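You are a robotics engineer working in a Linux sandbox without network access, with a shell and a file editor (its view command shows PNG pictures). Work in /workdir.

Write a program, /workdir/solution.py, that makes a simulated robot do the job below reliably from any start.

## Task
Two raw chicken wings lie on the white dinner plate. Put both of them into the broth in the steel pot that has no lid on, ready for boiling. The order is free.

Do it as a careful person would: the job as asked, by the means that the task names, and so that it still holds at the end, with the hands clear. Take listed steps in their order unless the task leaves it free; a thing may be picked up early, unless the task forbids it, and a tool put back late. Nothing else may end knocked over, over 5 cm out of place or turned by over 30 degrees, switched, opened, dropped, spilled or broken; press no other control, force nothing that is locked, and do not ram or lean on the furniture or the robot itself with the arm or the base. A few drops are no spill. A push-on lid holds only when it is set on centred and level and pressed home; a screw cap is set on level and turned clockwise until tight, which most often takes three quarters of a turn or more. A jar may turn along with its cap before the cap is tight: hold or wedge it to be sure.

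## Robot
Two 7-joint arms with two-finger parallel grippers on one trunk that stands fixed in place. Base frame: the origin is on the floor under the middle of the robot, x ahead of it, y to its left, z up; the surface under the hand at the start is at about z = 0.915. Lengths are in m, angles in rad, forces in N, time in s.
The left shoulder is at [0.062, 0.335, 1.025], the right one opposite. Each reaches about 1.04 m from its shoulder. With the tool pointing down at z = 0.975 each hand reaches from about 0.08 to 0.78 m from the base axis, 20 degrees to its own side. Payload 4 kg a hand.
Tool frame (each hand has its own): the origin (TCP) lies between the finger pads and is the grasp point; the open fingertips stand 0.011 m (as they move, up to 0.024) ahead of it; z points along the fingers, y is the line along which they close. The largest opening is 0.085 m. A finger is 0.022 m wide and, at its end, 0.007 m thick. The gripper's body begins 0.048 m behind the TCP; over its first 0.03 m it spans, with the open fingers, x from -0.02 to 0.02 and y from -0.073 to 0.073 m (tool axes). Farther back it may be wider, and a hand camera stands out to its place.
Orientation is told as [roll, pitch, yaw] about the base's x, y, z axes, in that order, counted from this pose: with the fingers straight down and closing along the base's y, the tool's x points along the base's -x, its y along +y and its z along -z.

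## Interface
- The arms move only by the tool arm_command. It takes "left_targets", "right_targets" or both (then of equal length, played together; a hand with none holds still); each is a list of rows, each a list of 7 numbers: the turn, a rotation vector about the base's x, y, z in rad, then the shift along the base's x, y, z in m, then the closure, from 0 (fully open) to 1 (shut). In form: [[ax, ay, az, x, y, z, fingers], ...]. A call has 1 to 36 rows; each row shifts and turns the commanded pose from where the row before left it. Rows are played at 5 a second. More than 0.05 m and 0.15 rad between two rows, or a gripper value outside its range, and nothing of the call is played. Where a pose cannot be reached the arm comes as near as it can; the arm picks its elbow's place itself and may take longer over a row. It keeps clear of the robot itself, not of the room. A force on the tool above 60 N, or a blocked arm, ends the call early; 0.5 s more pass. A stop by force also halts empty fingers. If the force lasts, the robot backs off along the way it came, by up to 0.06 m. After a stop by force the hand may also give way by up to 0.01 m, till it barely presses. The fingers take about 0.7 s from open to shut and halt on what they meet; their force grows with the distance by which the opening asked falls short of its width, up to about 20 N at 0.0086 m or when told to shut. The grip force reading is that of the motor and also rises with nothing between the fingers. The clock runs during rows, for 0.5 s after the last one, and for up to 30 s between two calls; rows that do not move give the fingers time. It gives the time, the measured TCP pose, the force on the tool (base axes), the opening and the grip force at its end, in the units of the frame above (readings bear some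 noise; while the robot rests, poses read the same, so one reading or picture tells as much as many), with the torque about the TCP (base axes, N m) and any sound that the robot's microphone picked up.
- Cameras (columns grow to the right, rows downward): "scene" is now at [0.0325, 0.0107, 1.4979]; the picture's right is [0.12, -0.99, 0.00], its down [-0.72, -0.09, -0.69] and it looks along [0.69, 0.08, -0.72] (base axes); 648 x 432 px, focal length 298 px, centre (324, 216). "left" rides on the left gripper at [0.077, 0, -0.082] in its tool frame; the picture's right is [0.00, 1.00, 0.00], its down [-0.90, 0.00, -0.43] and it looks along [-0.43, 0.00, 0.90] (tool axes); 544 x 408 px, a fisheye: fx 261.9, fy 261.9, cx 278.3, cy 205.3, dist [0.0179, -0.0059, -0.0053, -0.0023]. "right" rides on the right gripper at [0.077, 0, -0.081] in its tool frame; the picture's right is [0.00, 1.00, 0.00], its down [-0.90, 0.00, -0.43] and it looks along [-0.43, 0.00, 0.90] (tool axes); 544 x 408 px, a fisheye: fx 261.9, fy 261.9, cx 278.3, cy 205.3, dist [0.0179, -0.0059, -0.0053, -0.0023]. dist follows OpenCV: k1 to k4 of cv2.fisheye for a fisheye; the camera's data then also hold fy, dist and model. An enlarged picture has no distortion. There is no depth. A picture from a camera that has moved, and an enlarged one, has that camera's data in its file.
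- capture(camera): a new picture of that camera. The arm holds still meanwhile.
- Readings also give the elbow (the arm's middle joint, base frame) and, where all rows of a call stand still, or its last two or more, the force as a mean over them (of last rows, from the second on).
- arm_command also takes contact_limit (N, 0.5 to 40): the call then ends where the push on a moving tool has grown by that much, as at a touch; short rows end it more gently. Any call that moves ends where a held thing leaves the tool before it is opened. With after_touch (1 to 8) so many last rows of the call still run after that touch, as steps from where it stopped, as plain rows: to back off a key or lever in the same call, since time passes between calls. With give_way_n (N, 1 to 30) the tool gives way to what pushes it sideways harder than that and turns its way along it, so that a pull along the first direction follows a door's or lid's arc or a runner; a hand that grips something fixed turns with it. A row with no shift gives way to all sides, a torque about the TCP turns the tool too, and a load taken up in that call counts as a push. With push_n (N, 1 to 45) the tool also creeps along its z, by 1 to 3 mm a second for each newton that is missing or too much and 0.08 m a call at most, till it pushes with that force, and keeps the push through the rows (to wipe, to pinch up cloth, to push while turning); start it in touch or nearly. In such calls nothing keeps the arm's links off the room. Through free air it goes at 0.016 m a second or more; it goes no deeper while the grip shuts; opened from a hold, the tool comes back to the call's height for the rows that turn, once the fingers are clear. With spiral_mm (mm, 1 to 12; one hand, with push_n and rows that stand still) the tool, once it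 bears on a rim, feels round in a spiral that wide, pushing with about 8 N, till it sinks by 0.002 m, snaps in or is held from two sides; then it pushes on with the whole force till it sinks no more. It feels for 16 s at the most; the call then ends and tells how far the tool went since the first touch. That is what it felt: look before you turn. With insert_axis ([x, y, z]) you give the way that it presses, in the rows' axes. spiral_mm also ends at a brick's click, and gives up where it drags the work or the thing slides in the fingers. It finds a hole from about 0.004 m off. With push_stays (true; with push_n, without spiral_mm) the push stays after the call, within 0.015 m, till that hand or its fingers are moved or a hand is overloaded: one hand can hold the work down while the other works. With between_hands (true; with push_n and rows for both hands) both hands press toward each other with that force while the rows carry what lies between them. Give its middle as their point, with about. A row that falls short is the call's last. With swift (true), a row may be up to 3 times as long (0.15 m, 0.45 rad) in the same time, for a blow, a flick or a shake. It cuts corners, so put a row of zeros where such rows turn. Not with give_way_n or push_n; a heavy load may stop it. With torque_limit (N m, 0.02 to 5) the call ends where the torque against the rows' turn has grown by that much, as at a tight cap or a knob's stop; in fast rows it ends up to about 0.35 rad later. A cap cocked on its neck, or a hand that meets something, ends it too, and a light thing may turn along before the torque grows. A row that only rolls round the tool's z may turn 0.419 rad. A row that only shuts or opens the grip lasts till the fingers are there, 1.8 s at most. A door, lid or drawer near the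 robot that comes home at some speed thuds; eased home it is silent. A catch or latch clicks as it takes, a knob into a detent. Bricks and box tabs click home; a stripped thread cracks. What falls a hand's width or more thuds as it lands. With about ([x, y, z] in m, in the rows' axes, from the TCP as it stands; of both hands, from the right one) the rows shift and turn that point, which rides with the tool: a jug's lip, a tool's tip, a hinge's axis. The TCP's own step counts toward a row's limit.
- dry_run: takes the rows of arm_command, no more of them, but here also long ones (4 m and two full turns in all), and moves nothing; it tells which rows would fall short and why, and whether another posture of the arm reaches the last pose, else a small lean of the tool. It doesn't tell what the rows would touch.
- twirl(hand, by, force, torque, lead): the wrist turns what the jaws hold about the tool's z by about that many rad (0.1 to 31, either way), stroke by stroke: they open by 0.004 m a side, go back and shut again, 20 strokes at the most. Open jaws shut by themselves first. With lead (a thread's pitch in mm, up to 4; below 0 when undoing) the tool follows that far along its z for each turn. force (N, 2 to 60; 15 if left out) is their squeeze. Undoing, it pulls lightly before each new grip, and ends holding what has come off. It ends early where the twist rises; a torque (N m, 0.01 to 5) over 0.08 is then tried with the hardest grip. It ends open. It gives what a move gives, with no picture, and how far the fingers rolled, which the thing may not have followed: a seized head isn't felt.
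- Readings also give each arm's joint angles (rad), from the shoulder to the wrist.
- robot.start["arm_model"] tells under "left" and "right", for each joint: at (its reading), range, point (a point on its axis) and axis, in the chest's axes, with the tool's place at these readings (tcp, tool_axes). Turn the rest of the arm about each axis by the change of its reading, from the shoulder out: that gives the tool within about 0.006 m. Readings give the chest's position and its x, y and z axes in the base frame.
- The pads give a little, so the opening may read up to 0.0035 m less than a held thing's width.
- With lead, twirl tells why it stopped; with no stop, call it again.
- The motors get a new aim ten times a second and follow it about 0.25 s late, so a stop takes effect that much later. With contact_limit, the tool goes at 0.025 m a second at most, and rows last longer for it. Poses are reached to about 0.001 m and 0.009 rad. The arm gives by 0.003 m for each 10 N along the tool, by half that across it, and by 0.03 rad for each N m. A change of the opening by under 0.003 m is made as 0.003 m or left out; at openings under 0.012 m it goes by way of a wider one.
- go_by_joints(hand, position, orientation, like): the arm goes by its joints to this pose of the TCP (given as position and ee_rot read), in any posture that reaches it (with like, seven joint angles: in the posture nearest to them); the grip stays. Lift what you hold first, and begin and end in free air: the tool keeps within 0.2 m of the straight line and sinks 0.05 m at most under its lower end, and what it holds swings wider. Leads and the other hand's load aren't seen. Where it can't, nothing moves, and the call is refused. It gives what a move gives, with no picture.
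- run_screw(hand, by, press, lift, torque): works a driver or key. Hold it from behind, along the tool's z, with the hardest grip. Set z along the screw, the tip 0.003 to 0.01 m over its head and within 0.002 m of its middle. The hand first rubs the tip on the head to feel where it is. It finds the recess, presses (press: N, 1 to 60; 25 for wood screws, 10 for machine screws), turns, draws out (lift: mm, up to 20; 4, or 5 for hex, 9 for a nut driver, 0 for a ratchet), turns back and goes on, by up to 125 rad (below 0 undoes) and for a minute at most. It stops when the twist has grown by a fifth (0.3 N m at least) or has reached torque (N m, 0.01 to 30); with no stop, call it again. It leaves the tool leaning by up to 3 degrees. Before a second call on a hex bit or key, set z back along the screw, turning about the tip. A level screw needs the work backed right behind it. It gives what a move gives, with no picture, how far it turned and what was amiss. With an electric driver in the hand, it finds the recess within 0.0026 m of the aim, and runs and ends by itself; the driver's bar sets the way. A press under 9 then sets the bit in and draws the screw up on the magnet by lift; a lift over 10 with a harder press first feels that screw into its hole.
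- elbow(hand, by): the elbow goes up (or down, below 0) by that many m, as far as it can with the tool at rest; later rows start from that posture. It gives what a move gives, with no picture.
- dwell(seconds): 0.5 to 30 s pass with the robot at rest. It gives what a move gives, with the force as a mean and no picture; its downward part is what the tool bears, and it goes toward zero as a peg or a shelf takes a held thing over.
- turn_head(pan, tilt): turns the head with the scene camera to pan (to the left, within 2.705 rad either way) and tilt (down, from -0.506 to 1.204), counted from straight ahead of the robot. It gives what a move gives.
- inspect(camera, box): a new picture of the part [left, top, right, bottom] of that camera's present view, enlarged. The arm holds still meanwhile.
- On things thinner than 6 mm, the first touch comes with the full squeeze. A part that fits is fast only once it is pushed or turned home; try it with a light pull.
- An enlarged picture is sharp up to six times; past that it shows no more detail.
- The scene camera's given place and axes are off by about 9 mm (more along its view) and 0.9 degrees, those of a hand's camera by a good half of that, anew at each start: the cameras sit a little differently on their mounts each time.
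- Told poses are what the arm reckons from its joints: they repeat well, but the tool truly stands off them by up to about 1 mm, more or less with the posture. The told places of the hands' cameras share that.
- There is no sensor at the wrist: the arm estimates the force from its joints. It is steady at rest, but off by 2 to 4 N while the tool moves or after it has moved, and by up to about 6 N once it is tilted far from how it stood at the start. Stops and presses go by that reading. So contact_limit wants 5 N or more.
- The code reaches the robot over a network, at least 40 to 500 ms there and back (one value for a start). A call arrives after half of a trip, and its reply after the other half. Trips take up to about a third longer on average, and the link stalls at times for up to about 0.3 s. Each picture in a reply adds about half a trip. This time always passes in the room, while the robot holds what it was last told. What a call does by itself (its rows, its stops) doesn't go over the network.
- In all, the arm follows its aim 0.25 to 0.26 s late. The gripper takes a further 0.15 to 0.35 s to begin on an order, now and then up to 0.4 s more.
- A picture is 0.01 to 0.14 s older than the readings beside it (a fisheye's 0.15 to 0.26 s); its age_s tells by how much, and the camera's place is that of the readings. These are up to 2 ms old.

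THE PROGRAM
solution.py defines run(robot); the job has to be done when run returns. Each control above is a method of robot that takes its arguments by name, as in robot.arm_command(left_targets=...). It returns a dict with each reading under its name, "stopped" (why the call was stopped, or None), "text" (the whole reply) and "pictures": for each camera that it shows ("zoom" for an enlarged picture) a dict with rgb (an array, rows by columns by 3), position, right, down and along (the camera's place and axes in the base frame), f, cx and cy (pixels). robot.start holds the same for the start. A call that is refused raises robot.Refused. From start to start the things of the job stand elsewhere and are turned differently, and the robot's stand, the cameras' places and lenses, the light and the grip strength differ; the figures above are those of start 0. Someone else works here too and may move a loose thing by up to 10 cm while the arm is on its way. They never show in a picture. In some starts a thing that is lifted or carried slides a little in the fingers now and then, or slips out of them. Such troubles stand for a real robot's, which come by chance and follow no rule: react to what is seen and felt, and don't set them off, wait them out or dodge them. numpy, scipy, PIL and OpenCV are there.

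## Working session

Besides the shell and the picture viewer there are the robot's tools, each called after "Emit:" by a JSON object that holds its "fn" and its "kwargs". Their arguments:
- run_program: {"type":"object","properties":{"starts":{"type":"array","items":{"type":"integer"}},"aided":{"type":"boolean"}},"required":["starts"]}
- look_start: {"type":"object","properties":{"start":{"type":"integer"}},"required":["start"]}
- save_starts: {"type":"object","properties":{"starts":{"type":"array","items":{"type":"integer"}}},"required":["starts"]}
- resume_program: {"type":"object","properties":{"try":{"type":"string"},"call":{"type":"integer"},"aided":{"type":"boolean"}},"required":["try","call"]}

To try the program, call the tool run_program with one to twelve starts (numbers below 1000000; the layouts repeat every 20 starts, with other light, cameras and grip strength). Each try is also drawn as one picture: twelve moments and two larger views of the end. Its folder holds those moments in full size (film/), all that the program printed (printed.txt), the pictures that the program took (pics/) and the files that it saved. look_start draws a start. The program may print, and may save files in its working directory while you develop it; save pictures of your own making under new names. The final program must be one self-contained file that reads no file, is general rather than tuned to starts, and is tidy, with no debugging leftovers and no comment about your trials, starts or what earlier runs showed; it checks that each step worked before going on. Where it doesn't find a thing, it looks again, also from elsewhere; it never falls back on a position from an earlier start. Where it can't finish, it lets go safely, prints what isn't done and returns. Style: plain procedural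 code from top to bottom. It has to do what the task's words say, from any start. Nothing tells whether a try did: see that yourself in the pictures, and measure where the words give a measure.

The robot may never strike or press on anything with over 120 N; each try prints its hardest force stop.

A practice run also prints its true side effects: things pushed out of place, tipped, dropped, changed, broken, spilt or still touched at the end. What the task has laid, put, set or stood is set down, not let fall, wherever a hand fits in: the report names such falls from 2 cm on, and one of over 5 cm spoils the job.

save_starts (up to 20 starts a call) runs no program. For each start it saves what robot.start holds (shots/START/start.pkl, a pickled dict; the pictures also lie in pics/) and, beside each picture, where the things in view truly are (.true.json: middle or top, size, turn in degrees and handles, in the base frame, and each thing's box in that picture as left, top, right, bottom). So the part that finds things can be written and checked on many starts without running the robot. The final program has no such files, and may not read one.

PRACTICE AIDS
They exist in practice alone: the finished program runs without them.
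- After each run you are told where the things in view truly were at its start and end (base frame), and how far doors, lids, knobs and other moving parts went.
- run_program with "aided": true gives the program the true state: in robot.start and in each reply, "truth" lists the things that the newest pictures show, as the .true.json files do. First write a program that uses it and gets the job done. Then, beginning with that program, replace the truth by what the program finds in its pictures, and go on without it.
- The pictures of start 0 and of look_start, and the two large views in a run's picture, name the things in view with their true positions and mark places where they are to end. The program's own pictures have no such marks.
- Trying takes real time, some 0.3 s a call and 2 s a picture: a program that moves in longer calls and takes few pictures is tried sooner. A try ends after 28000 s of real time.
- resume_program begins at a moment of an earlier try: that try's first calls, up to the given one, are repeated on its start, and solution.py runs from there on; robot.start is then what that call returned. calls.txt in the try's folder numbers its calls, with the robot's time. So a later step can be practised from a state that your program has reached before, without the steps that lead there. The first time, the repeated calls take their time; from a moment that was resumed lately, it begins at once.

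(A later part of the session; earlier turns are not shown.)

View /workdir/pics/a.png

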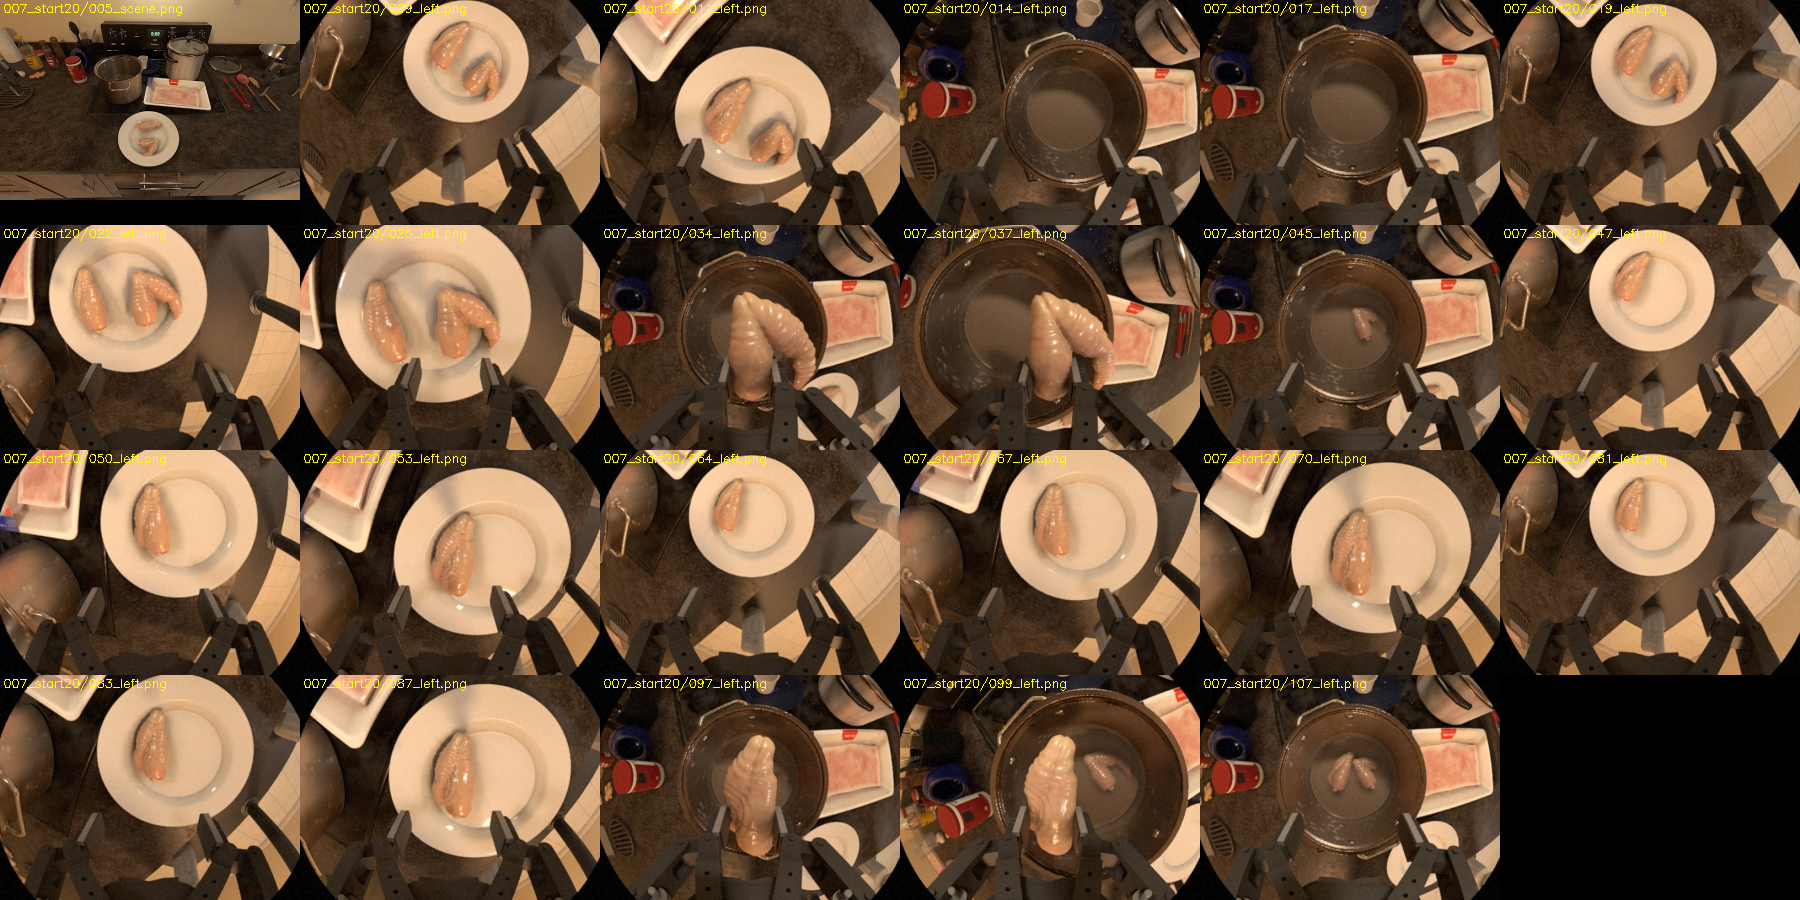

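```bash
cd /workdir && cat dev/build.sh && cat -n dev/main.py
```

```text
#!/bin/bash
# dev build: keeps the #DEV lines and sends their prints to trace.txt;  final build: strips them
cd /workdir
if [ "$1" = final ]; then
python3 - <<'PY'
import re
s=''.join(l for l in open('dev/main.py') if not l.rstrip().endswith('#DEV'))
open('solution.py','w').write(re.sub(r'\n{4,}','\n\n\n',s))
PY
else
python3 - "$@" <<'PY'
import sys
s=open('dev/main.py').read()
s=s.replace('LOG = []  #DEV','''LOG = []
import builtins
TR = open("trace.txt", "w")
def print(*a):
    builtins.print(*a, file=TR, flush=True)
    if isinstance(a[0], str) and not a[0].startswith(" "): builtins.print(*a)''')
for f in sys.argv[1:]: s+='\n'+open(f).read()
open('solution.py','w').write(s)
PY
fi
python3 -m py_compile solution.py
     1	"""Put the two chicken wings from the dinner plate into the broth of the open pot.
     2	
     3	A pose is [x, y, z, yaw, lean_x, lean_y]: the TCP, the turn about the fingers, and the angle
     4	by which the fingers point away from straight down, toward the base's x and y.
     5	"""
     6	import cv2
     7	import numpy as np
     8	from scipy import ndimage
     9	from scipy.spatial.transform import Rotation
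    10	import pickle  #DEV
    11	LOG = []  #DEV
    12	
    13	# Sizes of the things (m); heights are in the base frame.
    14	COUNTER_Z = 0.915
    15	PLATE_R, PLATE_Z = 0.134, 0.939
    16	PLATE_PROFILE = ([0.070, 0.090, PLATE_R, PLATE_R + 0.001], [0.922, 0.936, 0.940, COUNTER_Z])
    17	POT_INNER_R, POT_OUTER_R, POT_HANDLE_R = 0.113, 0.128, 0.165
    18	POT_FLOOR_Z, POT_RIM_Z = 0.922, 1.090
    19	WING_Z = 0.938
    20	WING_AREA = 0.0040
    21	
    22	# The robot.
    23	SIDE = {"left": 1, "right": -1}
    24	UPPER_ARM, FOREARM, WRIST_TO_TCP = 0.420, 0.314, 0.310
    25	FULL_OPENING = 0.085
    26	FINGER_WIDTH, FINGER_THICKNESS = 0.022, 0.007
    27	ELBOW_UP = [0.0, 0.1, 0.0, 1.1, 0.0, 1.9, 0.0]
    28	TRAVEL_Z = 1.20
    29	GRIP_FORCE = 10.0
    30	
    31	# Outer points of knuckles, hand camera, rear box, wrist module and wrist, in tool axes.
    32	HAND_POINTS = np.array(
    33	    [(x, s * y, z) for s in (1, -1) for x, y, z in [
    34	        (0.02, 0.062, -0.02), (-0.02, 0.062, -0.02), (0.02, 0.075, -0.05), (-0.02, 0.075, -0.05),
    35	        (0.02, 0.075, -0.09), (-0.02, 0.075, -0.09), (0.092, 0.018, -0.065), (0.107, 0.018, -0.09),
    36	        (-0.062, 0.02, -0.06), (-0.062, 0.02, -0.10), (0.085, 0.045, -0.12), (0.085, 0.045, -0.15)]]
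    37	    + [(0.045 * np.cos(a), 0.045 * np.sin(a), z)
    38	       for a in np.arange(8) * np.pi / 4 for z in (-0.12, -0.16, -0.20, -0.24)])
    39	
    40	
    41	# ---------------------------------------------------------------- geometry
    42	
    43	def unit(angle):
    44	    return np.array([np.cos(angle), np.sin(angle)])
    45	
    46	
    47	def norm(vectors):
    48	    return np.linalg.norm(vectors, axis=-1)
    49	
    50	
    51	def shoulder(hand):
    52	    return np.array([0.06, 0.33 * SIDE[hand], 1.025])
    53	
    54	
    55	def bearing(hand, place):
    56	    """Direction from the shoulder to a place."""
    57	    dx, dy = np.asarray(place)[:2] - shoulder(hand)[:2]
    58	    return np.arctan2(dy, dx)
    59	
    60	
    61	def turn_of(pose):
    62	    return Rotation.from_rotvec([pose[5], -pose[4], 0]) * Rotation.from_euler("z", pose[3])
    63	
    64	
    65	def to_base(pose, points):
    66	    """Points given in tool axes, in the base frame."""
    67	    return pose[:3] + turn_of(pose).apply(np.asarray(points) * [-1, 1, -1])
    68	
    69	
    70	def pose_now(rig):
    71	    hand, state = rig["hand"], rig["state"]
    72	    position = np.array(state[hand + "_position"])
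    73	    turn = Rotation.from_euler("xyz", state[hand + "_ee_rot"])
    74	    along = turn.apply([0, 0, -1])
    75	    lean = along[:2] / np.sinc(np.arccos(min(1.0, -along[2])) / np.pi)
    76	    yaw = (Rotation.from_rotvec([lean[1], -lean[0], 0]).inv() * turn).as_rotvec()[2]
    77	    outward = bearing(hand, position)
    78	    return np.r_[position, outward + (yaw - outward) % (2 * np.pi), lean]
    79	
    80	
    81	def reaching(rig, xy, z, yaw=None, lean=(0.0, 0.0)):
    82	    """The pose at a place, leaning outward as much more as the arm needs to get there.
    83	    Without a yaw the hand camera is on the far side."""
    84	    outward = bearing(rig["hand"], xy)
    85	    pose = np.r_[xy, z, outward + np.pi if yaw is None else yaw, lean]
    86	    for _ in range(45):
    87	        span = to_base(pose, [0, 0, -WRIST_TO_TCP]) - shoulder(rig["hand"])
    88	        length = norm(span)
    89	        if length < 0.70:
    90	            inner = np.arccos((FOREARM ** 2 + length ** 2 - UPPER_ARM ** 2) / (2 * FOREARM * length))
    91	            bend = np.arcsin(span[2] / length) - inner + np.pi / 2 - pose[4:] @ unit(outward)
    92	            if bend < 1.9:
    93	                break
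    94	        pose[4:] += 0.02 * unit(outward)
    95	    return pose
    96	
    97	
    98	def fingertips(opening):
    99	    """Corners of the two fingertips in tool axes; they stand out farther as they close."""
   100	    ahead = 0.024 - 1.8 * opening ** 2
   101	    return np.array([(x, s * (opening / 2 + y), ahead) for s in (1, -1)
   102	                     for x in (-FINGER_WIDTH / 2, FINGER_WIDTH / 2) for y in (0, FINGER_THICKNESS)])
   103	
   104	
   105	def room_beside_pot(rig, pose):
   106	    """How far the hand stays from the outside of the pot, wherever its handles point."""
   107	    points = to_base(pose, np.r_[HAND_POINTS, fingertips(FULL_OPENING)])
   108	    radius = np.where(points[:, 2] > POT_RIM_Z - 0.06, POT_HANDLE_R, POT_OUTER_R)
   109	    return np.maximum(norm(points[:, :2] - rig["pot"]) - radius, points[:, 2] - POT_RIM_Z).min()
   110	
   111	
   112	# ---------------------------------------------------------------- motion
   113	
   114	def move(robot, rig, poses, step=0.035, **options):
   115	    """Go through the poses with the present finger order. Tells whether the last was reached."""
   116	    at, rows = pose_now(rig), []
   117	    closure = float(np.clip(1 - rig["opening"] / FULL_OPENING, 0, 1))
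   118	    for goal in poses:
   119	        count = int(np.ceil(max(norm((goal - at)[:3]) / step, norm((goal - at)[3:]) / 0.12, 1)))
   120	        change = (goal - at) / count
   121	        for _ in range(count):
   122	            turn = (turn_of(at + change) * turn_of(at).inv()).as_rotvec()
   123	            rows.append([*turn.tolist(), *change[:3].tolist(), closure])
   124	            at = at + change
   125	    for first in range(0, len(rows), 36):
   126	        targets = {rig["hand"] + "_targets": rows[first:first + 36]}
   127	        rig["state"] = robot.arm_command(**targets, **options)
   128	        note(rig, "move")  #DEV
   129	        if rig["state"]["stopped"] or "out of reach" in rig["state"]["text"]:
   130	            return False
   131	    return norm(pose_now(rig)[:3] - at[:3]) < 0.01
   132	
   133	
   134	def set_fingers(robot, rig, opening):
   135	    rig["opening"] = float(np.clip(opening, 0, FULL_OPENING))
   136	    row = [0, 0, 0, 0, 0, 0, 1 - rig["opening"] / FULL_OPENING]
   137	    rig["state"] = robot.arm_command(**{rig["hand"] + "_targets": [row]})
   138	    note(rig, "fingers")  #DEV
   139	
   140	
   141	def travel(robot, rig, goal):
   142	    """Go to a pose in free air: straight if that is well clear of the pot, else over it."""
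   143	    here = pose_now(rig)
   144	    line = [here + t * (goal - here) for t in np.linspace(0, 1, 15)]
   145	    least = min(0.03, room_beside_pot(rig, here), room_beside_pot(rig, goal)) - 0.003
   146	    if min(room_beside_pot(rig, pose) for pose in line) >= least:
   147	        return move(robot, rig, [goal])
   148	    above = [reaching(rig, pose[:2], max(pose[2], TRAVEL_Z), pose[3], pose[4:]) for pose in (here, goal)]
   149	    return move(robot, rig, above + [goal])
   150	
   151	
   152	def park(robot, rig, hand):
   153	    """Bring a hand up and out to its side, out of the head camera's view."""
   154	    shift = np.array([0.34, 0.40 * SIDE[hand], 1.22]) - rig["state"][hand + "_position"]
   155	    count = int(norm(shift) / 0.035) + 1
   156	    row = [0, 0, 0, *(shift / count).tolist(), 0]
   157	    rig["state"] = robot.arm_command(**{hand + "_targets": [row] * count})
   158	
   159	
   160	def grip_reading(rig):
   161	    return rig["state"][rig["hand"] + "_opening"], rig["state"][rig["hand"] + "_finger_force"]
   162	
   163	
   164	def holding(rig):
   165	    opening, force = grip_reading(rig)
   166	    return opening > 0.012 and force > 2.5
   167	
   168	
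   169	def squeeze(robot, rig):
   170	    """Close on soft meat step by step until the grip is firm. Tells whether something is held."""
   171	    for _ in range(8):
   172	        opening, force = grip_reading(rig)
   173	        if force > 0.85 * GRIP_FORCE or rig["opening"] < 0.013:
   174	            break
   175	        set_fingers(robot, rig, rig["opening"] - max(0.003, 0.0009 * (GRIP_FORCE - force)))
   176	    return holding(rig)
   177	
   178	
   179	# ---------------------------------------------------------------- pictures
   180	
   181	def camera_axes(picture):
   182	    return np.array([picture["right"], picture["down"], picture["along"]])
   183	
   184	
   185	def corrected(picture, error):
   186	    """A hand camera's picture with its mounting error (shift in its axes, roll) taken out."""
   187	    axes = camera_axes(picture)
   188	    right, down, _ = Rotation.from_rotvec([0, 0, error[3]]).as_matrix() @ axes
   189	    return dict(picture, position=picture["position"] + error[:3] @ axes, right=right, down=down)
   190	
   191	
   192	def hand_picture(robot, rig):
   193	    LOG.append(robot.capture(camera=rig["hand"])["pictures"][rig["hand"]]); LOG[-1] = (LOG[-1], dict(rig, state=None), pose_now(rig)); return corrected(LOG[-1][0], rig["camera_error"])  #DEV
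   194	    picture = robot.capture(camera=rig["hand"])["pictures"][rig["hand"]]
   195	    return corrected(picture, rig["camera_error"])
   196	
   197	
   198	def project(picture, points):
   199	    """Column, row and depth at which points of the base frame show."""
   200	    x, y, z = np.moveaxis((points - picture["position"]) @ camera_axes(picture).T, -1, 0)
   201	    if picture.get("model") == "fisheye":
   202	        radius = np.hypot(x, y) + 1e-9
   203	        angle = np.arctan2(radius, z)
   204	        scale = angle * np.polyval([*picture["dist"][::-1], 1], angle ** 2) / radius
   205	    else:
   206	        scale = 1 / np.maximum(z, 1e-3)
   207	    return (picture["cx"] + picture["f"] * x * scale,
   208	            picture["cy"] + picture.get("fy", picture["f"]) * y * scale, z)
   209	
   210	
   211	def top_view(picture, centre, half, z, pitch):
   212	    """The picture laid onto the level plane at height z: colours, places and what is in view."""
   213	    steps = np.arange(-round(half / pitch), round(half / pitch) + 1) * pitch
   214	    xy = np.dstack(np.meshgrid(centre[0] + steps, centre[1] + steps, indexing="ij"))
   215	    col, row, depth = project(picture, np.dstack([xy, np.full(xy.shape[:2], z)]))
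   216	    height, width = picture["rgb"].shape[:2]
   217	    seen = (depth > 0.02) & (col > 1) & (col < width - 2) & (row > 1) & (row < height - 2)
   218	    rgb = cv2.remap(picture["rgb"].astype(np.float32), col.astype(np.float32), row.astype(np.float32),
   219	                    cv2.INTER_LINEAR)
   220	    return rgb, xy, seen
   221	
   222	
   223	def disc(radius):
   224	    return cv2.getStructuringElement(cv2.MORPH_ELLIPSE, (2 * round(radius) + 1,) * 2)
   225	
   226	
   227	def find_rings(picture, centre, half, z, radii, pitch):
   228	    """Level circles with edges between the two radii, best first: (score, centre, colour inside)."""
   229	    rgb, xy, seen = top_view(picture, centre, half, z, pitch)
   230	    along_x, along_y = np.gradient(cv2.GaussianBlur(np.log(rgb.mean(2) + 10), (0, 0), 1.0))
   231	    edges = (along_x + 1j * along_y) ** 2
   232	    edges *= ndimage.binary_erosion(seen, iterations=3) / (np.abs(edges) + 0.03 ** 2)
   233	    steps = np.arange(-int(radii[1] / pitch) - 1, int(radii[1] / pitch) + 2) * pitch
   234	    offset = steps[:, None] + 1j * steps
   235	    ring = ((abs(offset) >= radii[0]) & (abs(offset) <= radii[1])) * np.exp(2j * np.angle(offset))
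   236	    ring /= np.abs(ring).sum()
   237	    score = sum(cv2.filter2D(part(edges), -1, part(ring), borderType=cv2.BORDER_CONSTANT)
   238	                for part in (np.real, np.imag))
   239	    rings = []
   240	    for peak in map(tuple, np.argwhere((score == ndimage.maximum_filter(score, 31)) & (score > 0.2))):
   241	        inside = seen & (abs(norm(xy - xy[peak]) - 0.7 * radii[0]) < 0.2 * radii[0])
   242	        if inside.any():
   243	            rings.append((score[peak], xy[peak], np.median(rgb[inside], axis=0)))
   244	    return sorted(rings, key=lambda found: -found[0])
   245	
   246	
   247	def find_plate(picture, centre, half, pitch):
   248	    """Centre and colour of the bright round plate, or None."""
   249	    radii = (PLATE_R - 2 * pitch, PLATE_R + 2 * pitch)
   250	    for score, xy, colour in find_rings(picture, centre, half, PLATE_Z, radii, pitch):
   251	        print("   plate ring", round(score, 2), xy.round(3), colour.round())  #DEV
   252	        if score > 0.4 and colour.mean() > 1.5 * np.percentile(picture["rgb"], 35):
   253	            return xy, colour
   254	    return None
   255	
   256	
   257	def find_pot(picture, centre, half, pitch, white):
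   258	    """Centre of the open pot's rim, or None. It is dark inside, where a lid would be light."""
   259	    for score, xy, colour in find_rings(picture, centre, half, POT_RIM_Z, (POT_INNER_R, POT_OUTER_R + 0.001), pitch):
   260	        print("   pot ring", round(score, 2), xy.round(3), round(colour.mean() / white.mean(), 2))  #DEV
   261	        if score > 0.28 and colour.mean() < 0.45 * white.mean():
   262	            return xy
   263	    return None
   264	
   265	
   266	def fit_camera_error(picture, pose, opening):
   267	    """The hand camera's mounting error, from the outline of the open fingertips against the plate."""
   268	    inner, outer, edge = opening / 2, opening / 2 + FINGER_THICKNESS, FINGER_WIDTH / 2
   269	    tip = fingertips(opening)[0, 2]
   270	    outline = [((edge, inner, tip), (-edge, inner, tip), (0, 0, 1.0)),
   271	               ((edge, inner, tip), (edge, outer, tip), (0, 0, 1.0)),
   272	               ((edge, outer, tip), (edge, outer, tip - 0.012), (0, 0.7, 0))]
   273	    points = np.concatenate([np.linspace(start, end, 8)[1:-1] for start, end, _ in outline])
   274	    outward = np.repeat([direction for _, _, direction in outline], 6, axis=0)
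   275	    points, outward = (np.r_[half, half * [1, -1, 1]] for half in (points, outward))
   276	    grey = cv2.GaussianBlur(picture["rgb"].astype(np.float32).mean(2), (0, 0), 0.8)
< truncated lines 302-416 >
...p.pi):
   392	            yaw = outward + (heading + half_turn - outward) % (2 * np.pi)
   393	            if abs(yaw - outward - np.pi) > 2.5:
   394	                continue
   395	            for lean in (0.0, 0.2, 0.4, 0.6):
   396	                pose = reaching(rig, middle, WING_Z + 0.01, yaw, lean * to_pot)
   397	                tips = to_base(pose, np.r_[fingertips(opening), fingertips(0.7 * width)])
   398	                pose[2] += 0.002 - (tips[:, 2] - support_height(rig, tips[:, :2])).min()
   399	                if room_beside_pot(rig, pose) < 0.008:
   400	                    continue
   401	                bulk = (wing.mean(0) - middle) @ -unit(yaw)
   402	                total = merit - 2 * norm(pose[4:]) - 0.05 * abs(yaw - pose_now(rig)[3]) + 10 * min(bulk, 0)
   403	                if best is None or total > best["merit"]:
   404	                    outline = (wing[::7] - middle) @ np.array([-unit(yaw), unit(yaw + np.pi / 2)]).T
   405	                    best = {"merit": total, "pose": pose, "width": width, "opening": opening,
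   406	                            "outline": np.c_[outline, np.full(len(outline), pose[2] - WING_Z)]}
   407	                break
   408	    if best: print("   grasp", round(best["merit"], 2), best["pose"].round(3), best["width"], best["opening"])  #DEV
   409	    return best
   410	
   411	
   412	def plan_set_down(rig, grasp, avoid):
   413	    """Poses that lead down to a free spot on the pot's floor with the hand clear of the wall."""
   414	    pot = rig["pot"]
   415	    outward = bearing(rig["hand"], pot)
   416	    ahead, aside = unit(outward), unit(outward + np.pi / 2)
   417	    steps = np.arange(-70, 71) * 0.002
   418	    floor = np.dstack(np.meshgrid(steps, steps, indexing="ij"))
   419	    if len(rig["in_pot"]):
   420	        taken = np.zeros(floor.shape[:2], bool)
   421	        taken[tuple(np.round(rig["in_pot"] / 0.002).astype(int).T + 70)] = True
   422	        layouts = [taken]
   423	    else:
   424	        layouts = [(abs(floor @ ahead) < 0.06) & (side * floor @ aside > 0.005) for side in (1, -1)]
   425	    offsets = floor[44:97:2, 44:97:2].reshape(-1, 2)
   426	    load = np.r_[grasp["outline"][::3], fingertips(grasp["opening"])]
   427	    best_merit, best = -np.inf, None
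   428	    for taken in layouts:
   429	        free = (ndimage.distance_transform_edt(~taken) - ndimage.distance_transform_edt(taken)) * 0.002
   430	        for twist in np.radians([0, 20, -20, 40, -40, 65, -65, 90, -90]):
   431	            for tilt in (0.0, 0.17, -0.17):
   432	                lean = 0.15 * ahead + tilt * aside
   433	                way = [reaching(rig, pot, z, outward + np.pi + twist, lean) for z in (1.14, 1.06, 1.0, 0.945)]
   434	                points = np.concatenate([to_base(pose, HAND_POINTS) for pose in way])
   435	                points = points[points[:, 2] < POT_RIM_Z + 0.015, :2] - pot
   436	                hand_room = POT_INNER_R - norm(offsets[:, None] + points).max(1)
   437	                spots = offsets[:, None] + to_base(way[-1], load)[:, :2] - pot
   438	                wall_room = POT_INNER_R - norm(spots).max(1)
   439	                cells = np.clip(np.round(spots / 0.002).astype(int) + 70, 0, 140)
   440	                gap = free[cells[..., 0], cells[..., 1]].min(1)
   441	                merit = (np.minimum(gap, 0.008) + 1.5 * np.minimum(hand_room, 0.018) + 0.1 * hand_room
   442	                         + np.minimum(wall_room, 0.012) - 0.002 * abs(twist) - 0.005 * abs(tilt))
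   443	                for spot in avoid:
   444	                    merit -= 0.01 * (norm(offsets + pot - spot) < 0.015)
   445	                merit[(hand_room < 0.009) | (wall_room < 0.004)] = -np.inf
   446	                k = merit.argmax()
   447	                if merit[k] > best_merit:
   448	                    best_merit, best = merit[k], [pose + np.r_[offsets[k], 0, 0, 0, 0] for pose in way]
   449	                    info = (offsets[k], round(twist, 2), tilt, "gap", gap[k].round(3), "hand", hand_room[k].round(3), "wall", wall_room[k].round(3))  #DEV
   450	    if best: print("   set down", *info)  #DEV
   451	    return best
   452	
   453	
   454	# ---------------------------------------------------------------- steps of the job
   455	
   456	def survey(robot, rig):
   457	    """Find plate and pot with the head camera, turning the head if need be."""
   458	    for pan, tilt in ((0.0, 0.78), (0.25, 0.7), (-0.25, 0.7), (0.0, 0.95), (0.55, 0.8), (-0.55, 0.8)):
   459	        robot.turn_head(pan=pan, tilt=tilt)
   460	        picture = robot.capture(camera="scene")["pictures"]["scene"]
   461	        plate = find_plate(picture, (0.55, 0.0), 0.65, 0.003)
   462	        pot = None if plate is None else find_pot(picture, (0.55, 0.0), 0.65, 0.003, plate[1])
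   463	        if pot is not None:
   464	            rig.update(plate=plate[0], pot=pot, scene_white=plate[1])
   465	            return picture
   466	    return None
   467	
   468	
   469	def look_from(robot, rig, place, z, yaw=None):
   470	    """A picture of a place with the hand camera nearly above it."""
   471	    yaw = bearing(rig["hand"], place) + np.pi if yaw is None else yaw
   472	    travel(robot, rig, reaching(rig, place + 0.04 * unit(yaw), z, yaw))
   473	    return hand_picture(robot, rig)
   474	
   475	
   476	def look_at_plate(robot, rig):
   477	    for z in (1.15, 1.22):
   478	        picture = look_from(robot, rig, rig["plate"], z)
   479	        plate = find_plate(picture, rig["plate"], 0.3, 0.002)
   480	        if plate:
   481	            rig["plate"], rig["white"] = plate
   482	            return picture
   483	    return None
   484	
   485	
   486	def calibrate(robot, rig):
   487	    """Hold the open fingers before the plate to learn how the hand camera really sits."""
   488	    for z in (1.05, 1.03, 1.06):
   489	        if look_at_plate(robot, rig) is None:
   490	            return False
   491	        yaw = bearing(rig["hand"], rig["plate"]) + np.pi
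   492	        travel(robot, rig, reaching(rig, rig["plate"] - 0.05 * unit(yaw), z, yaw))
   493	        error = fit_camera_error(hand_picture(robot, rig), pose_now(rig), grip_reading(rig)[0])
   494	        if error is not None:
   495	            rig["camera_error"] = error
   496	            return True
   497	    return False
   498	
   499	
   500	def look_at_pot(robot, rig):
   501	    """Hover over the pot and find its rim, following it if it has been moved."""
   502	    for z in (TRAVEL_Z, TRAVEL_Z, TRAVEL_Z + 0.03, TRAVEL_Z + 0.03):
   503	        loaded = holding(rig)
   504	        outward = unit(bearing(rig["hand"], rig["pot"]))
   505	        arrived = travel(robot, rig, reaching(rig, rig["pot"] - 0.035 * outward, z, lean=0.35 * outward))
   506	        if loaded and not holding(rig):
   507	            return None
   508	        picture = hand_picture(robot, rig)
   509	        pot = find_pot(picture, rig["pot"], 0.3, 0.0015, (2 if loaded else 1.3) * rig["white"])
   510	        if pot is not None:
   511	            moved, rig["pot"] = norm(pot - rig["pot"]), pot
   512	            if arrived and moved < 0.03:
   513	                return picture
   514	    return None
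   515	
   516	
   517	def search_wings(robot, rig):
   518	    """Wings outside the pot: first on and round the plate, then along the way to the pot."""
   519	    picture = look_at_plate(robot, rig)
   520	    wings = [] if picture is None else find_wings(picture, rig, rig["white"], rig["plate"], 0.2)
   521	    between = (rig["plate"] + rig["pot"]) / 2
   522	    aside = unit(np.arctan2(*(rig["pot"] - rig["plate"])[::-1]) + np.pi / 2)
   523	    for place in (between, between + 0.15 * aside, between - 0.15 * aside):
   524	        if wings:
   525	            break
   526	        wings = find_wings(look_from(robot, rig, place, TRAVEL_Z), rig, rig["white"], place, 0.25)
   527	    return wings
   528	
   529	
   530	def nearest_wing(picture, rig, place):
   531	    """The wing nearest to a place and the other ones in view."""
   532	    wings = find_wings(picture, rig, rig["white"], place, 0.2)
   533	    wings.sort(key=lambda wing: norm(wing.mean(0) - place))
   534	    return (wings[0], wings[1:]) if wings else (None, [])
   535	
   536	
   537	def pick_up(robot, rig, wing):
   538	    """Look closely at a wing, pinch it and lift it a little. Gives the grasp, or None."""
   539	    grasp = plan_grasp(rig, wing, [])
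   540	    yaw = grasp["pose"][3] if grasp else None
   541	    place = wing.mean(0)
   542	    z = 1.07 if norm(place - rig["pot"]) > 0.27 else 1.16
   543	    picture = look_from(robot, rig, place, z, yaw)
   544	    plate = find_plate(picture, rig["plate"], 0.3, 0.002)
   545	    if plate:
   546	        rig["plate"] = plate[0]
   547	    wing, others = nearest_wing(picture, rig, place)
   548	    if wing is None or norm(wing.mean(0) - place) > 0.02:
   549	        return None
   550	    grasp = plan_grasp(rig, wing, others)
   551	    if grasp is None:
   552	        return None
   553	    goal = grasp["pose"]
   554	    back = np.r_[to_base(goal, [0, 0, -1]) - goal[:3], 0, 0, 0]
   555	    rig["opening"] = grasp["opening"]
   556	    if not (travel(robot, rig, goal + 0.10 * back) and move(robot, rig, [goal + 0.065 * back], 0.02)):
   557	        return None
   558	    check, _ = nearest_wing(hand_picture(robot, rig), rig, place)
   559	    if check is None or norm(check.mean(0) - wing.mean(0)) > 0.012:
   560	        move(robot, rig, [goal + 0.10 * back])
   561	        return None
   562	    if not move(robot, rig, [goal], 0.005, contact_limit=6):
   563	        move(robot, rig, [pose_now(rig) + 0.004 * back])
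   564	    if pose_now(rig)[2] < goal[2] + 0.014:
   565	        set_fingers(robot, rig, 0.8 * grasp["width"])
   566	        if squeeze(robot, rig):
   567	            move(robot, rig, [pose_now(rig) + 0.03 * back], 0.01)
   568	            if holding(rig):
   569	                move(robot, rig, [goal + 0.10 * back], 0.02)
   570	            if holding(rig):
   571	                return grasp
   572	        set_fingers(robot, rig, grasp["opening"])
   573	    rig["failed_grips"].append((goal[:2], goal[3]))
   574	    move(robot, rig, [goal + 0.10 * back], 0.02)
   575	    return None
   576	
   577	
   578	def lay_in_pot(robot, rig, grasp):
   579	    """Carry the wing to the pot, lower it until it rests on the floor, let go and come out."""
   580	    avoid = []
   581	    for attempt in range(4):
   582	        if look_at_pot(robot, rig) is None or not squeeze(robot, rig):
   583	            return
   584	        way = plan_set_down(rig, grasp, avoid)
   585	        if way is None:
   586	            return
   587	        top = reaching(rig, way[0][:2], TRAVEL_Z - 0.02, way[0][3], way[0][4:])
   588	        if not move(robot, rig, [top, way[0]], 0.025):
   589	            continue
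   590	        pot = find_pot(hand_picture(robot, rig), rig["pot"], 0.3, 0.0015, 2 * rig["white"])
   591	        if pot is None or norm(pot - rig["pot"]) > 0.007:
   592	            move(robot, rig, [top])
   593	            continue
   594	        if move(robot, rig, way[1:3], 0.01, contact_limit=8):
   595	            move(robot, rig, [way[3] - [0, 0, 0.005, 0, 0, 0]], 0.005, contact_limit=6)
   596	        above_floor = pose_now(rig)[2] - grasp["pose"][2]
   597	        if holding(rig) and above_floor < (0.018 if attempt < 2 else 0.045):
   598	            set_fingers(robot, rig, grasp["opening"])
   599	        avoid.append(way[3][:2])
   600	        move(robot, rig, [pose for pose in way[::-1] if pose[2] > pose_now(rig)[2] + 0.02] + [top], 0.015)
   601	        if not holding(rig):
   602	            return
   603	
   604	
   605	def put_back(robot, rig):
   606	    """Set a wing that is still in the hand down on the plate."""
   607	    if travel(robot, rig, reaching(rig, rig["plate"], 1.05)):
   608	        move(robot, rig, [reaching(rig, rig["plate"], WING_Z)], 0.005, contact_limit=6)
   609	        set_fingers(robot, rig, grip_reading(rig)[0] + 0.025)
   610	        move(robot, rig, [reaching(rig, rig["plate"], 1.05)], 0.02)
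   611	
   612	
   613	def do_job(robot, rig):
   614	    """Gives None when both wings lie in the broth, else what is left undone."""
   615	    for hand in SIDE:
   616	        park(robot, rig, hand)
   617	    if survey(robot, rig) is None:
   618	        return "the plate and the open pot were not found, no wing was moved"
   619	    hand = rig["hand"] = "left" if rig["pot"][1] > -0.03 else "right"
   620	    rig["state"] = robot.go_by_joints(hand=hand, position=[0.34, 0.36 * SIDE[hand], 1.22],
   621	                                      orientation=[0, 0, np.pi], like=ELBOW_UP)
   622	    if not calibrate(robot, rig):
   623	        return "the hand camera could not be checked against the plate, no wing was moved"
   624	    count = 0
   625	    for _ in range(12):
   626	        rig["opening"] = FULL_OPENING
   627	        picture = look_at_pot(robot, rig)
   628	        if picture is None:
   629	            continue
   630	        rig["in_pot"], count = find_wings_in_pot(picture, rig["pot"])
   631	        if count >= 2:
   632	            return None
   633	        grasp = None
   634	        for _ in range(3):
   635	            rig["opening"] = FULL_OPENING
   636	            wings = search_wings(robot, rig)
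   637	            if not wings:
   638	                break
   639	            broadest = max(wings, key=lambda wing: min(cv2.minAreaRect(wing.astype(np.float32))[1]))
   640	            grasp = pick_up(robot, rig, broadest)
   641	            if grasp:
   642	                break
   643	        if grasp:
   644	            lay_in_pot(robot, rig, grasp)
   645	            if holding(rig):
   646	                put_back(robot, rig)
   647	    return f"only {count} of the two wings could be seen in the broth"
   648	
   649	
   650	def note(rig, what):  #DEV
   651	    s, h = rig["state"], rig["hand"]  #DEV
   652	    extra = [k for k in s if not k.startswith(("left_", "right_", "chest", "head", "left joints", "right joints", "t", "stopped", "pictures"))]  #DEV
   653	    print(s["t"], what, pose_now(rig).round(3), s[h + "_force"], round(rig["opening"], 4), *grip_reading(rig), (s["stopped"] or "")[:110], [(k, s[k]) for k in extra] or "")  #DEV
   654	
   655	
   656	def run(robot):
   657	    rig = {"state": robot.start, "hand": None, "opening": FULL_OPENING, "camera_error": np.zeros(4),
   658	           "failed_grips": []}
   659	    try:
   660	        undone = do_job(robot, rig)
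   661	    except robot.Refused as refusal:
   662	        undone = f"the robot refused a call ({refusal})"
   663	    if rig["hand"]:
   664	        travel(robot, rig, reaching(rig, (0.38, 0.33 * SIDE[rig["hand"]]), TRAVEL_Z))
   665	    pickle.dump(LOG, open("log.pkl", "wb"))  #DEV
   666	    print(f"Not done: {undone}." if undone else "Both wings lie in the broth.")
```

```bash
cd /workdir && sed -n 266,412p dev/main.py
```

```text
def fit_camera_error(picture, pose, opening):
    """The hand camera's mounting error, from the outline of the open fingertips against the plate."""
    inner, outer, edge = opening / 2, opening / 2 + FINGER_THICKNESS, FINGER_WIDTH / 2
    tip = fingertips(opening)[0, 2]
    outline = [((edge, inner, tip), (-edge, inner, tip), (0, 0, 1.0)),
               ((edge, inner, tip), (edge, outer, tip), (0, 0, 1.0)),
               ((edge, outer, tip), (edge, outer, tip - 0.012), (0, 0.7, 0))]
    points = np.concatenate([np.linspace(start, end, 8)[1:-1] for start, end, _ in outline])
    outward = np.repeat([direction for _, _, direction in outline], 6, axis=0)
    points, outward = (np.r_[half, half * [1, -1, 1]] for half in (points, outward))
    grey = cv2.GaussianBlur(picture["rgb"].astype(np.float32).mean(2), (0, 0), 0.8)
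    best, best_contrast = np.zeros(4), 0.0
    for step, count, rolls, margin in ((0.0015, 13, (0,), 0.002), (0.0005, 6, np.arange(-6, 7) * 0.005, 0.001)):
        shifts = best[:3] + (np.indices([2 * count + 1] * 3).reshape(3, -1).T - count) * step
        best_contrast = -1.0
        for roll in rolls:
            rolled = corrected(picture, np.array([0, 0, 0, roll]))
            values = []
            for side in (margin, -margin):
                samples = to_base(pose, points + side * outward) - (shifts @ camera_axes(picture))[:, None]
                col, row, _ = project(rolled, samples)
                values.append(ndimage.map_coordinates(grey, [row, col], order=1))
            contrast = ((values[0] - values[1]) / (values[0] + values[1] + 10)).mean(1)
            if contrast.max() > best_contrast:
                best, best_contrast = np.r_[shifts[contrast.argmax()], roll], contrast.max()
    print("   camera", (best * 1000).round(1), round(best_contrast, 2))  #DEV
    return best if best_contrast > 0.18 else None


def blobs(mask, xy, pitch, least_area):
    """The places covered by each patch of a mask that is large enough."""
    labels, count = ndimage.label(mask)
    sizes = np.bincount(labels.ravel())
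    return [xy[labels == k] for k in range(1, count + 1) if sizes[k] * pitch ** 2 >= least_area]


def find_wings(picture, rig, white, centre, half, pitch=0.001):
    """Outlines (as filled sets of places) of the wings that lie outside the pot."""
    rgb, xy, seen = top_view(picture, centre, half, WING_Z, pitch)
    red, green, blue = np.moveaxis(np.log((cv2.GaussianBlur(rgb, (0, 0), 1.2) + 3) / (white + 3)), -1, 0)
    for z in np.linspace(WING_Z, POT_RIM_Z, 8):
        share = (z - WING_Z) / (picture["position"][2] - WING_Z)
        seen &= norm(xy + share * (picture["position"][:2] - xy) - rig["pot"]) > POT_INNER_R + 0.004
    flesh = seen & (red > -0.75) & (red - green > 0.11) & (red - green < 0.6)
    flesh = cv2.morphologyEx(flesh.astype(np.uint8), cv2.MORPH_CLOSE, disc(0.002 / pitch))
    flesh = cv2.morphologyEx(ndimage.binary_fill_holes(flesh).astype(np.uint8), cv2.MORPH_OPEN, disc(0.004 / pitch))
    wings = []
    labels, count = ndimage.label(flesh)
    for label in range(1, count + 1):
        patch = labels == label
        area = patch.sum() * pitch ** 2
        if not 0.45 * WING_AREA < area < 2.7 * WING_AREA:
            continue
        length = max(cv2.minAreaRect(xy[patch].astype(np.float32))[1])
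        print("   blob", xy[patch].mean(0).round(3), round(area * 1e4), round(length, 3), [round(float(np.median(a[patch])), 2) for a in (red, red - green, green - blue)])  #DEV
        if length < 0.22 and np.median(red[patch]) > -0.55 and np.median((green - blue)[patch]) > 0.08:
            wings.append(xy[patch])
    return wings


def find_wings_in_pot(picture, pot):
    """The places that wings cover in the broth, where they are lighter and pinker than the floor."""
    pitch = 0.002
    rgb, xy, _ = top_view(picture, pot, 0.14, WING_Z, pitch)
    floor = norm(xy - pot) < POT_INNER_R - 0.005
    red, green, blue = np.moveaxis(np.log(cv2.GaussianBlur(rgb, (0, 0), 1.3) + 3), -1, 0)
    pink = red - 2 * green + blue
    lighter = cv2.morphologyEx(np.ascontiguousarray(red), cv2.MORPH_TOPHAT, disc(0.03 / pitch))
    flesh = floor & (lighter + 4 * (pink - np.percentile(pink[floor], 35)) > 0.42)
    flesh = cv2.morphologyEx(flesh.astype(np.uint8), cv2.MORPH_OPEN, disc(0.005 / pitch))
    patches = blobs(flesh, xy, pitch, 0.3 * WING_AREA)
    areas = [len(patch) * pitch ** 2 for patch in patches]
    count = sum(2 if area > 1.45 * WING_AREA else 1 for area in areas)
    print("   in pot", [(p.mean(0).round(3), round(a * 1e4)) for p, a in zip(patches, areas)])  #DEV
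    return np.concatenate(patches + [np.zeros((0, 2))]) - pot, count


# ---------------------------------------------------------------- planning

def support_height(rig, xy):
    return np.interp(norm(xy - rig["plate"]), *PLATE_PROFILE)


def grips_on(wing, others):
    """Ways to pinch a wing's outline: (merit, middle, yaw, width, opening)."""
    centre = wing.mean(0)
    found = []
    size = 201
    for yaw in np.radians(np.arange(0, 180, 5)):
        axes = np.array([unit(yaw), unit(yaw + np.pi / 2)])
        own, taken = np.zeros((2, size, size), np.uint8)
        for grid, places in ((own, wing), (taken, np.concatenate([wing] + others))):
            cells = np.round((places - centre) @ axes.T * 1000).astype(int) + size // 2
            grid[tuple(cells[((cells >= 0) & (cells < size)).all(1)].T)] = 1
            grid[:] = cv2.morphologyEx(grid, cv2.MORPH_CLOSE, disc(1))
        for at in range(size // 2 - 40, size // 2 + 41, 2):
            blocked = np.r_[0, taken[at - 13:at + 14].any(0), 0]
            bounds = np.flatnonzero(np.diff(blocked)).reshape(-1, 2)
            for k, (low, high) in enumerate(bounds):
                width = high - low
                gaps = (low - bounds[k - 1, 1] if k else 99, bounds[k + 1, 0] - high if k + 1 < len(bounds) else 99)
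                if not 20 <= width <= 76 or min(gaps) < 9:
                    continue
                play = [min((gap - 7) / 2, 8, (84 - width) / 2) for gap in gaps]
                fill = own[at - 11:at + 12, low:high].mean()
                across = (low - play[0] + high + play[1] - 1) / 2 - size // 2
                lever = np.hypot(at - size // 2, 0.5 * across)
                merit = (10 * fill - 0.06 * lever + 0.25 * min(*play, 6)
                         - 0.1 * max(0, 36 - width) - 0.05 * max(0, width - 55))
                middle = centre + np.array([at - size // 2, across]) @ axes / 1000
                if fill > 0.6:
                    found.append((merit, middle, yaw, width / 1000, (width + sum(play)) / 1000))
    return sorted(found, key=lambda grip: -grip[0])


def plan_grasp(rig, wing, others):
    """The best grip that the hand has room for and that has not failed before, or None."""
    best = None
    for merit, middle, heading, width, opening in grips_on(wing, others)[:300]:
        if best and merit < best["merit"]:
            break
        merit -= sum(0.8 for xy, yaw in rig["failed_grips"]
                     if norm(xy - middle) < 0.008 and abs(np.sin(yaw - heading)) < 0.2)
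        outward = bearing(rig["hand"], middle)
        to_pot = (rig["pot"] - middle) / norm(rig["pot"] - middle)
        for half_turn in (0, np.pi):
            yaw = outward + (heading + half_turn - outward) % (2 * np.pi)
            if abs(yaw - outward - np.pi) > 2.5:
                continue
            for lean in (0.0, 0.2, 0.4, 0.6):
                pose = reaching(rig, middle, WING_Z + 0.01, yaw, lean * to_pot)
                tips = to_base(pose, np.r_[fingertips(opening), fingertips(0.7 * width)])
                pose[2] += 0.002 - (tips[:, 2] - support_height(rig, tips[:, :2])).min()
                if room_beside_pot(rig, pose) < 0.008:
                    continue
                bulk = (wing.mean(0) - middle) @ -unit(yaw)
                total = merit - 2 * norm(pose[4:]) - 0.05 * abs(yaw - pose_now(rig)[3]) + 10 * min(bulk, 0)
                if best is None or total > best["merit"]:
                    outline = (wing[::7] - middle) @ np.array([-unit(yaw), unit(yaw + np.pi / 2)]).T
                    best = {"merit": total, "pose": pose, "width": width, "opening": opening,
                            "outline": np.c_[outline, np.full(len(outline), pose[2] - WING_Z)]}
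                break
    if best: print("   grasp", round(best["merit"], 2), best["pose"].round(3), best["width"], best["opening"])  #DEV
    return best


def plan_set_down(rig, grasp, avoid):
```

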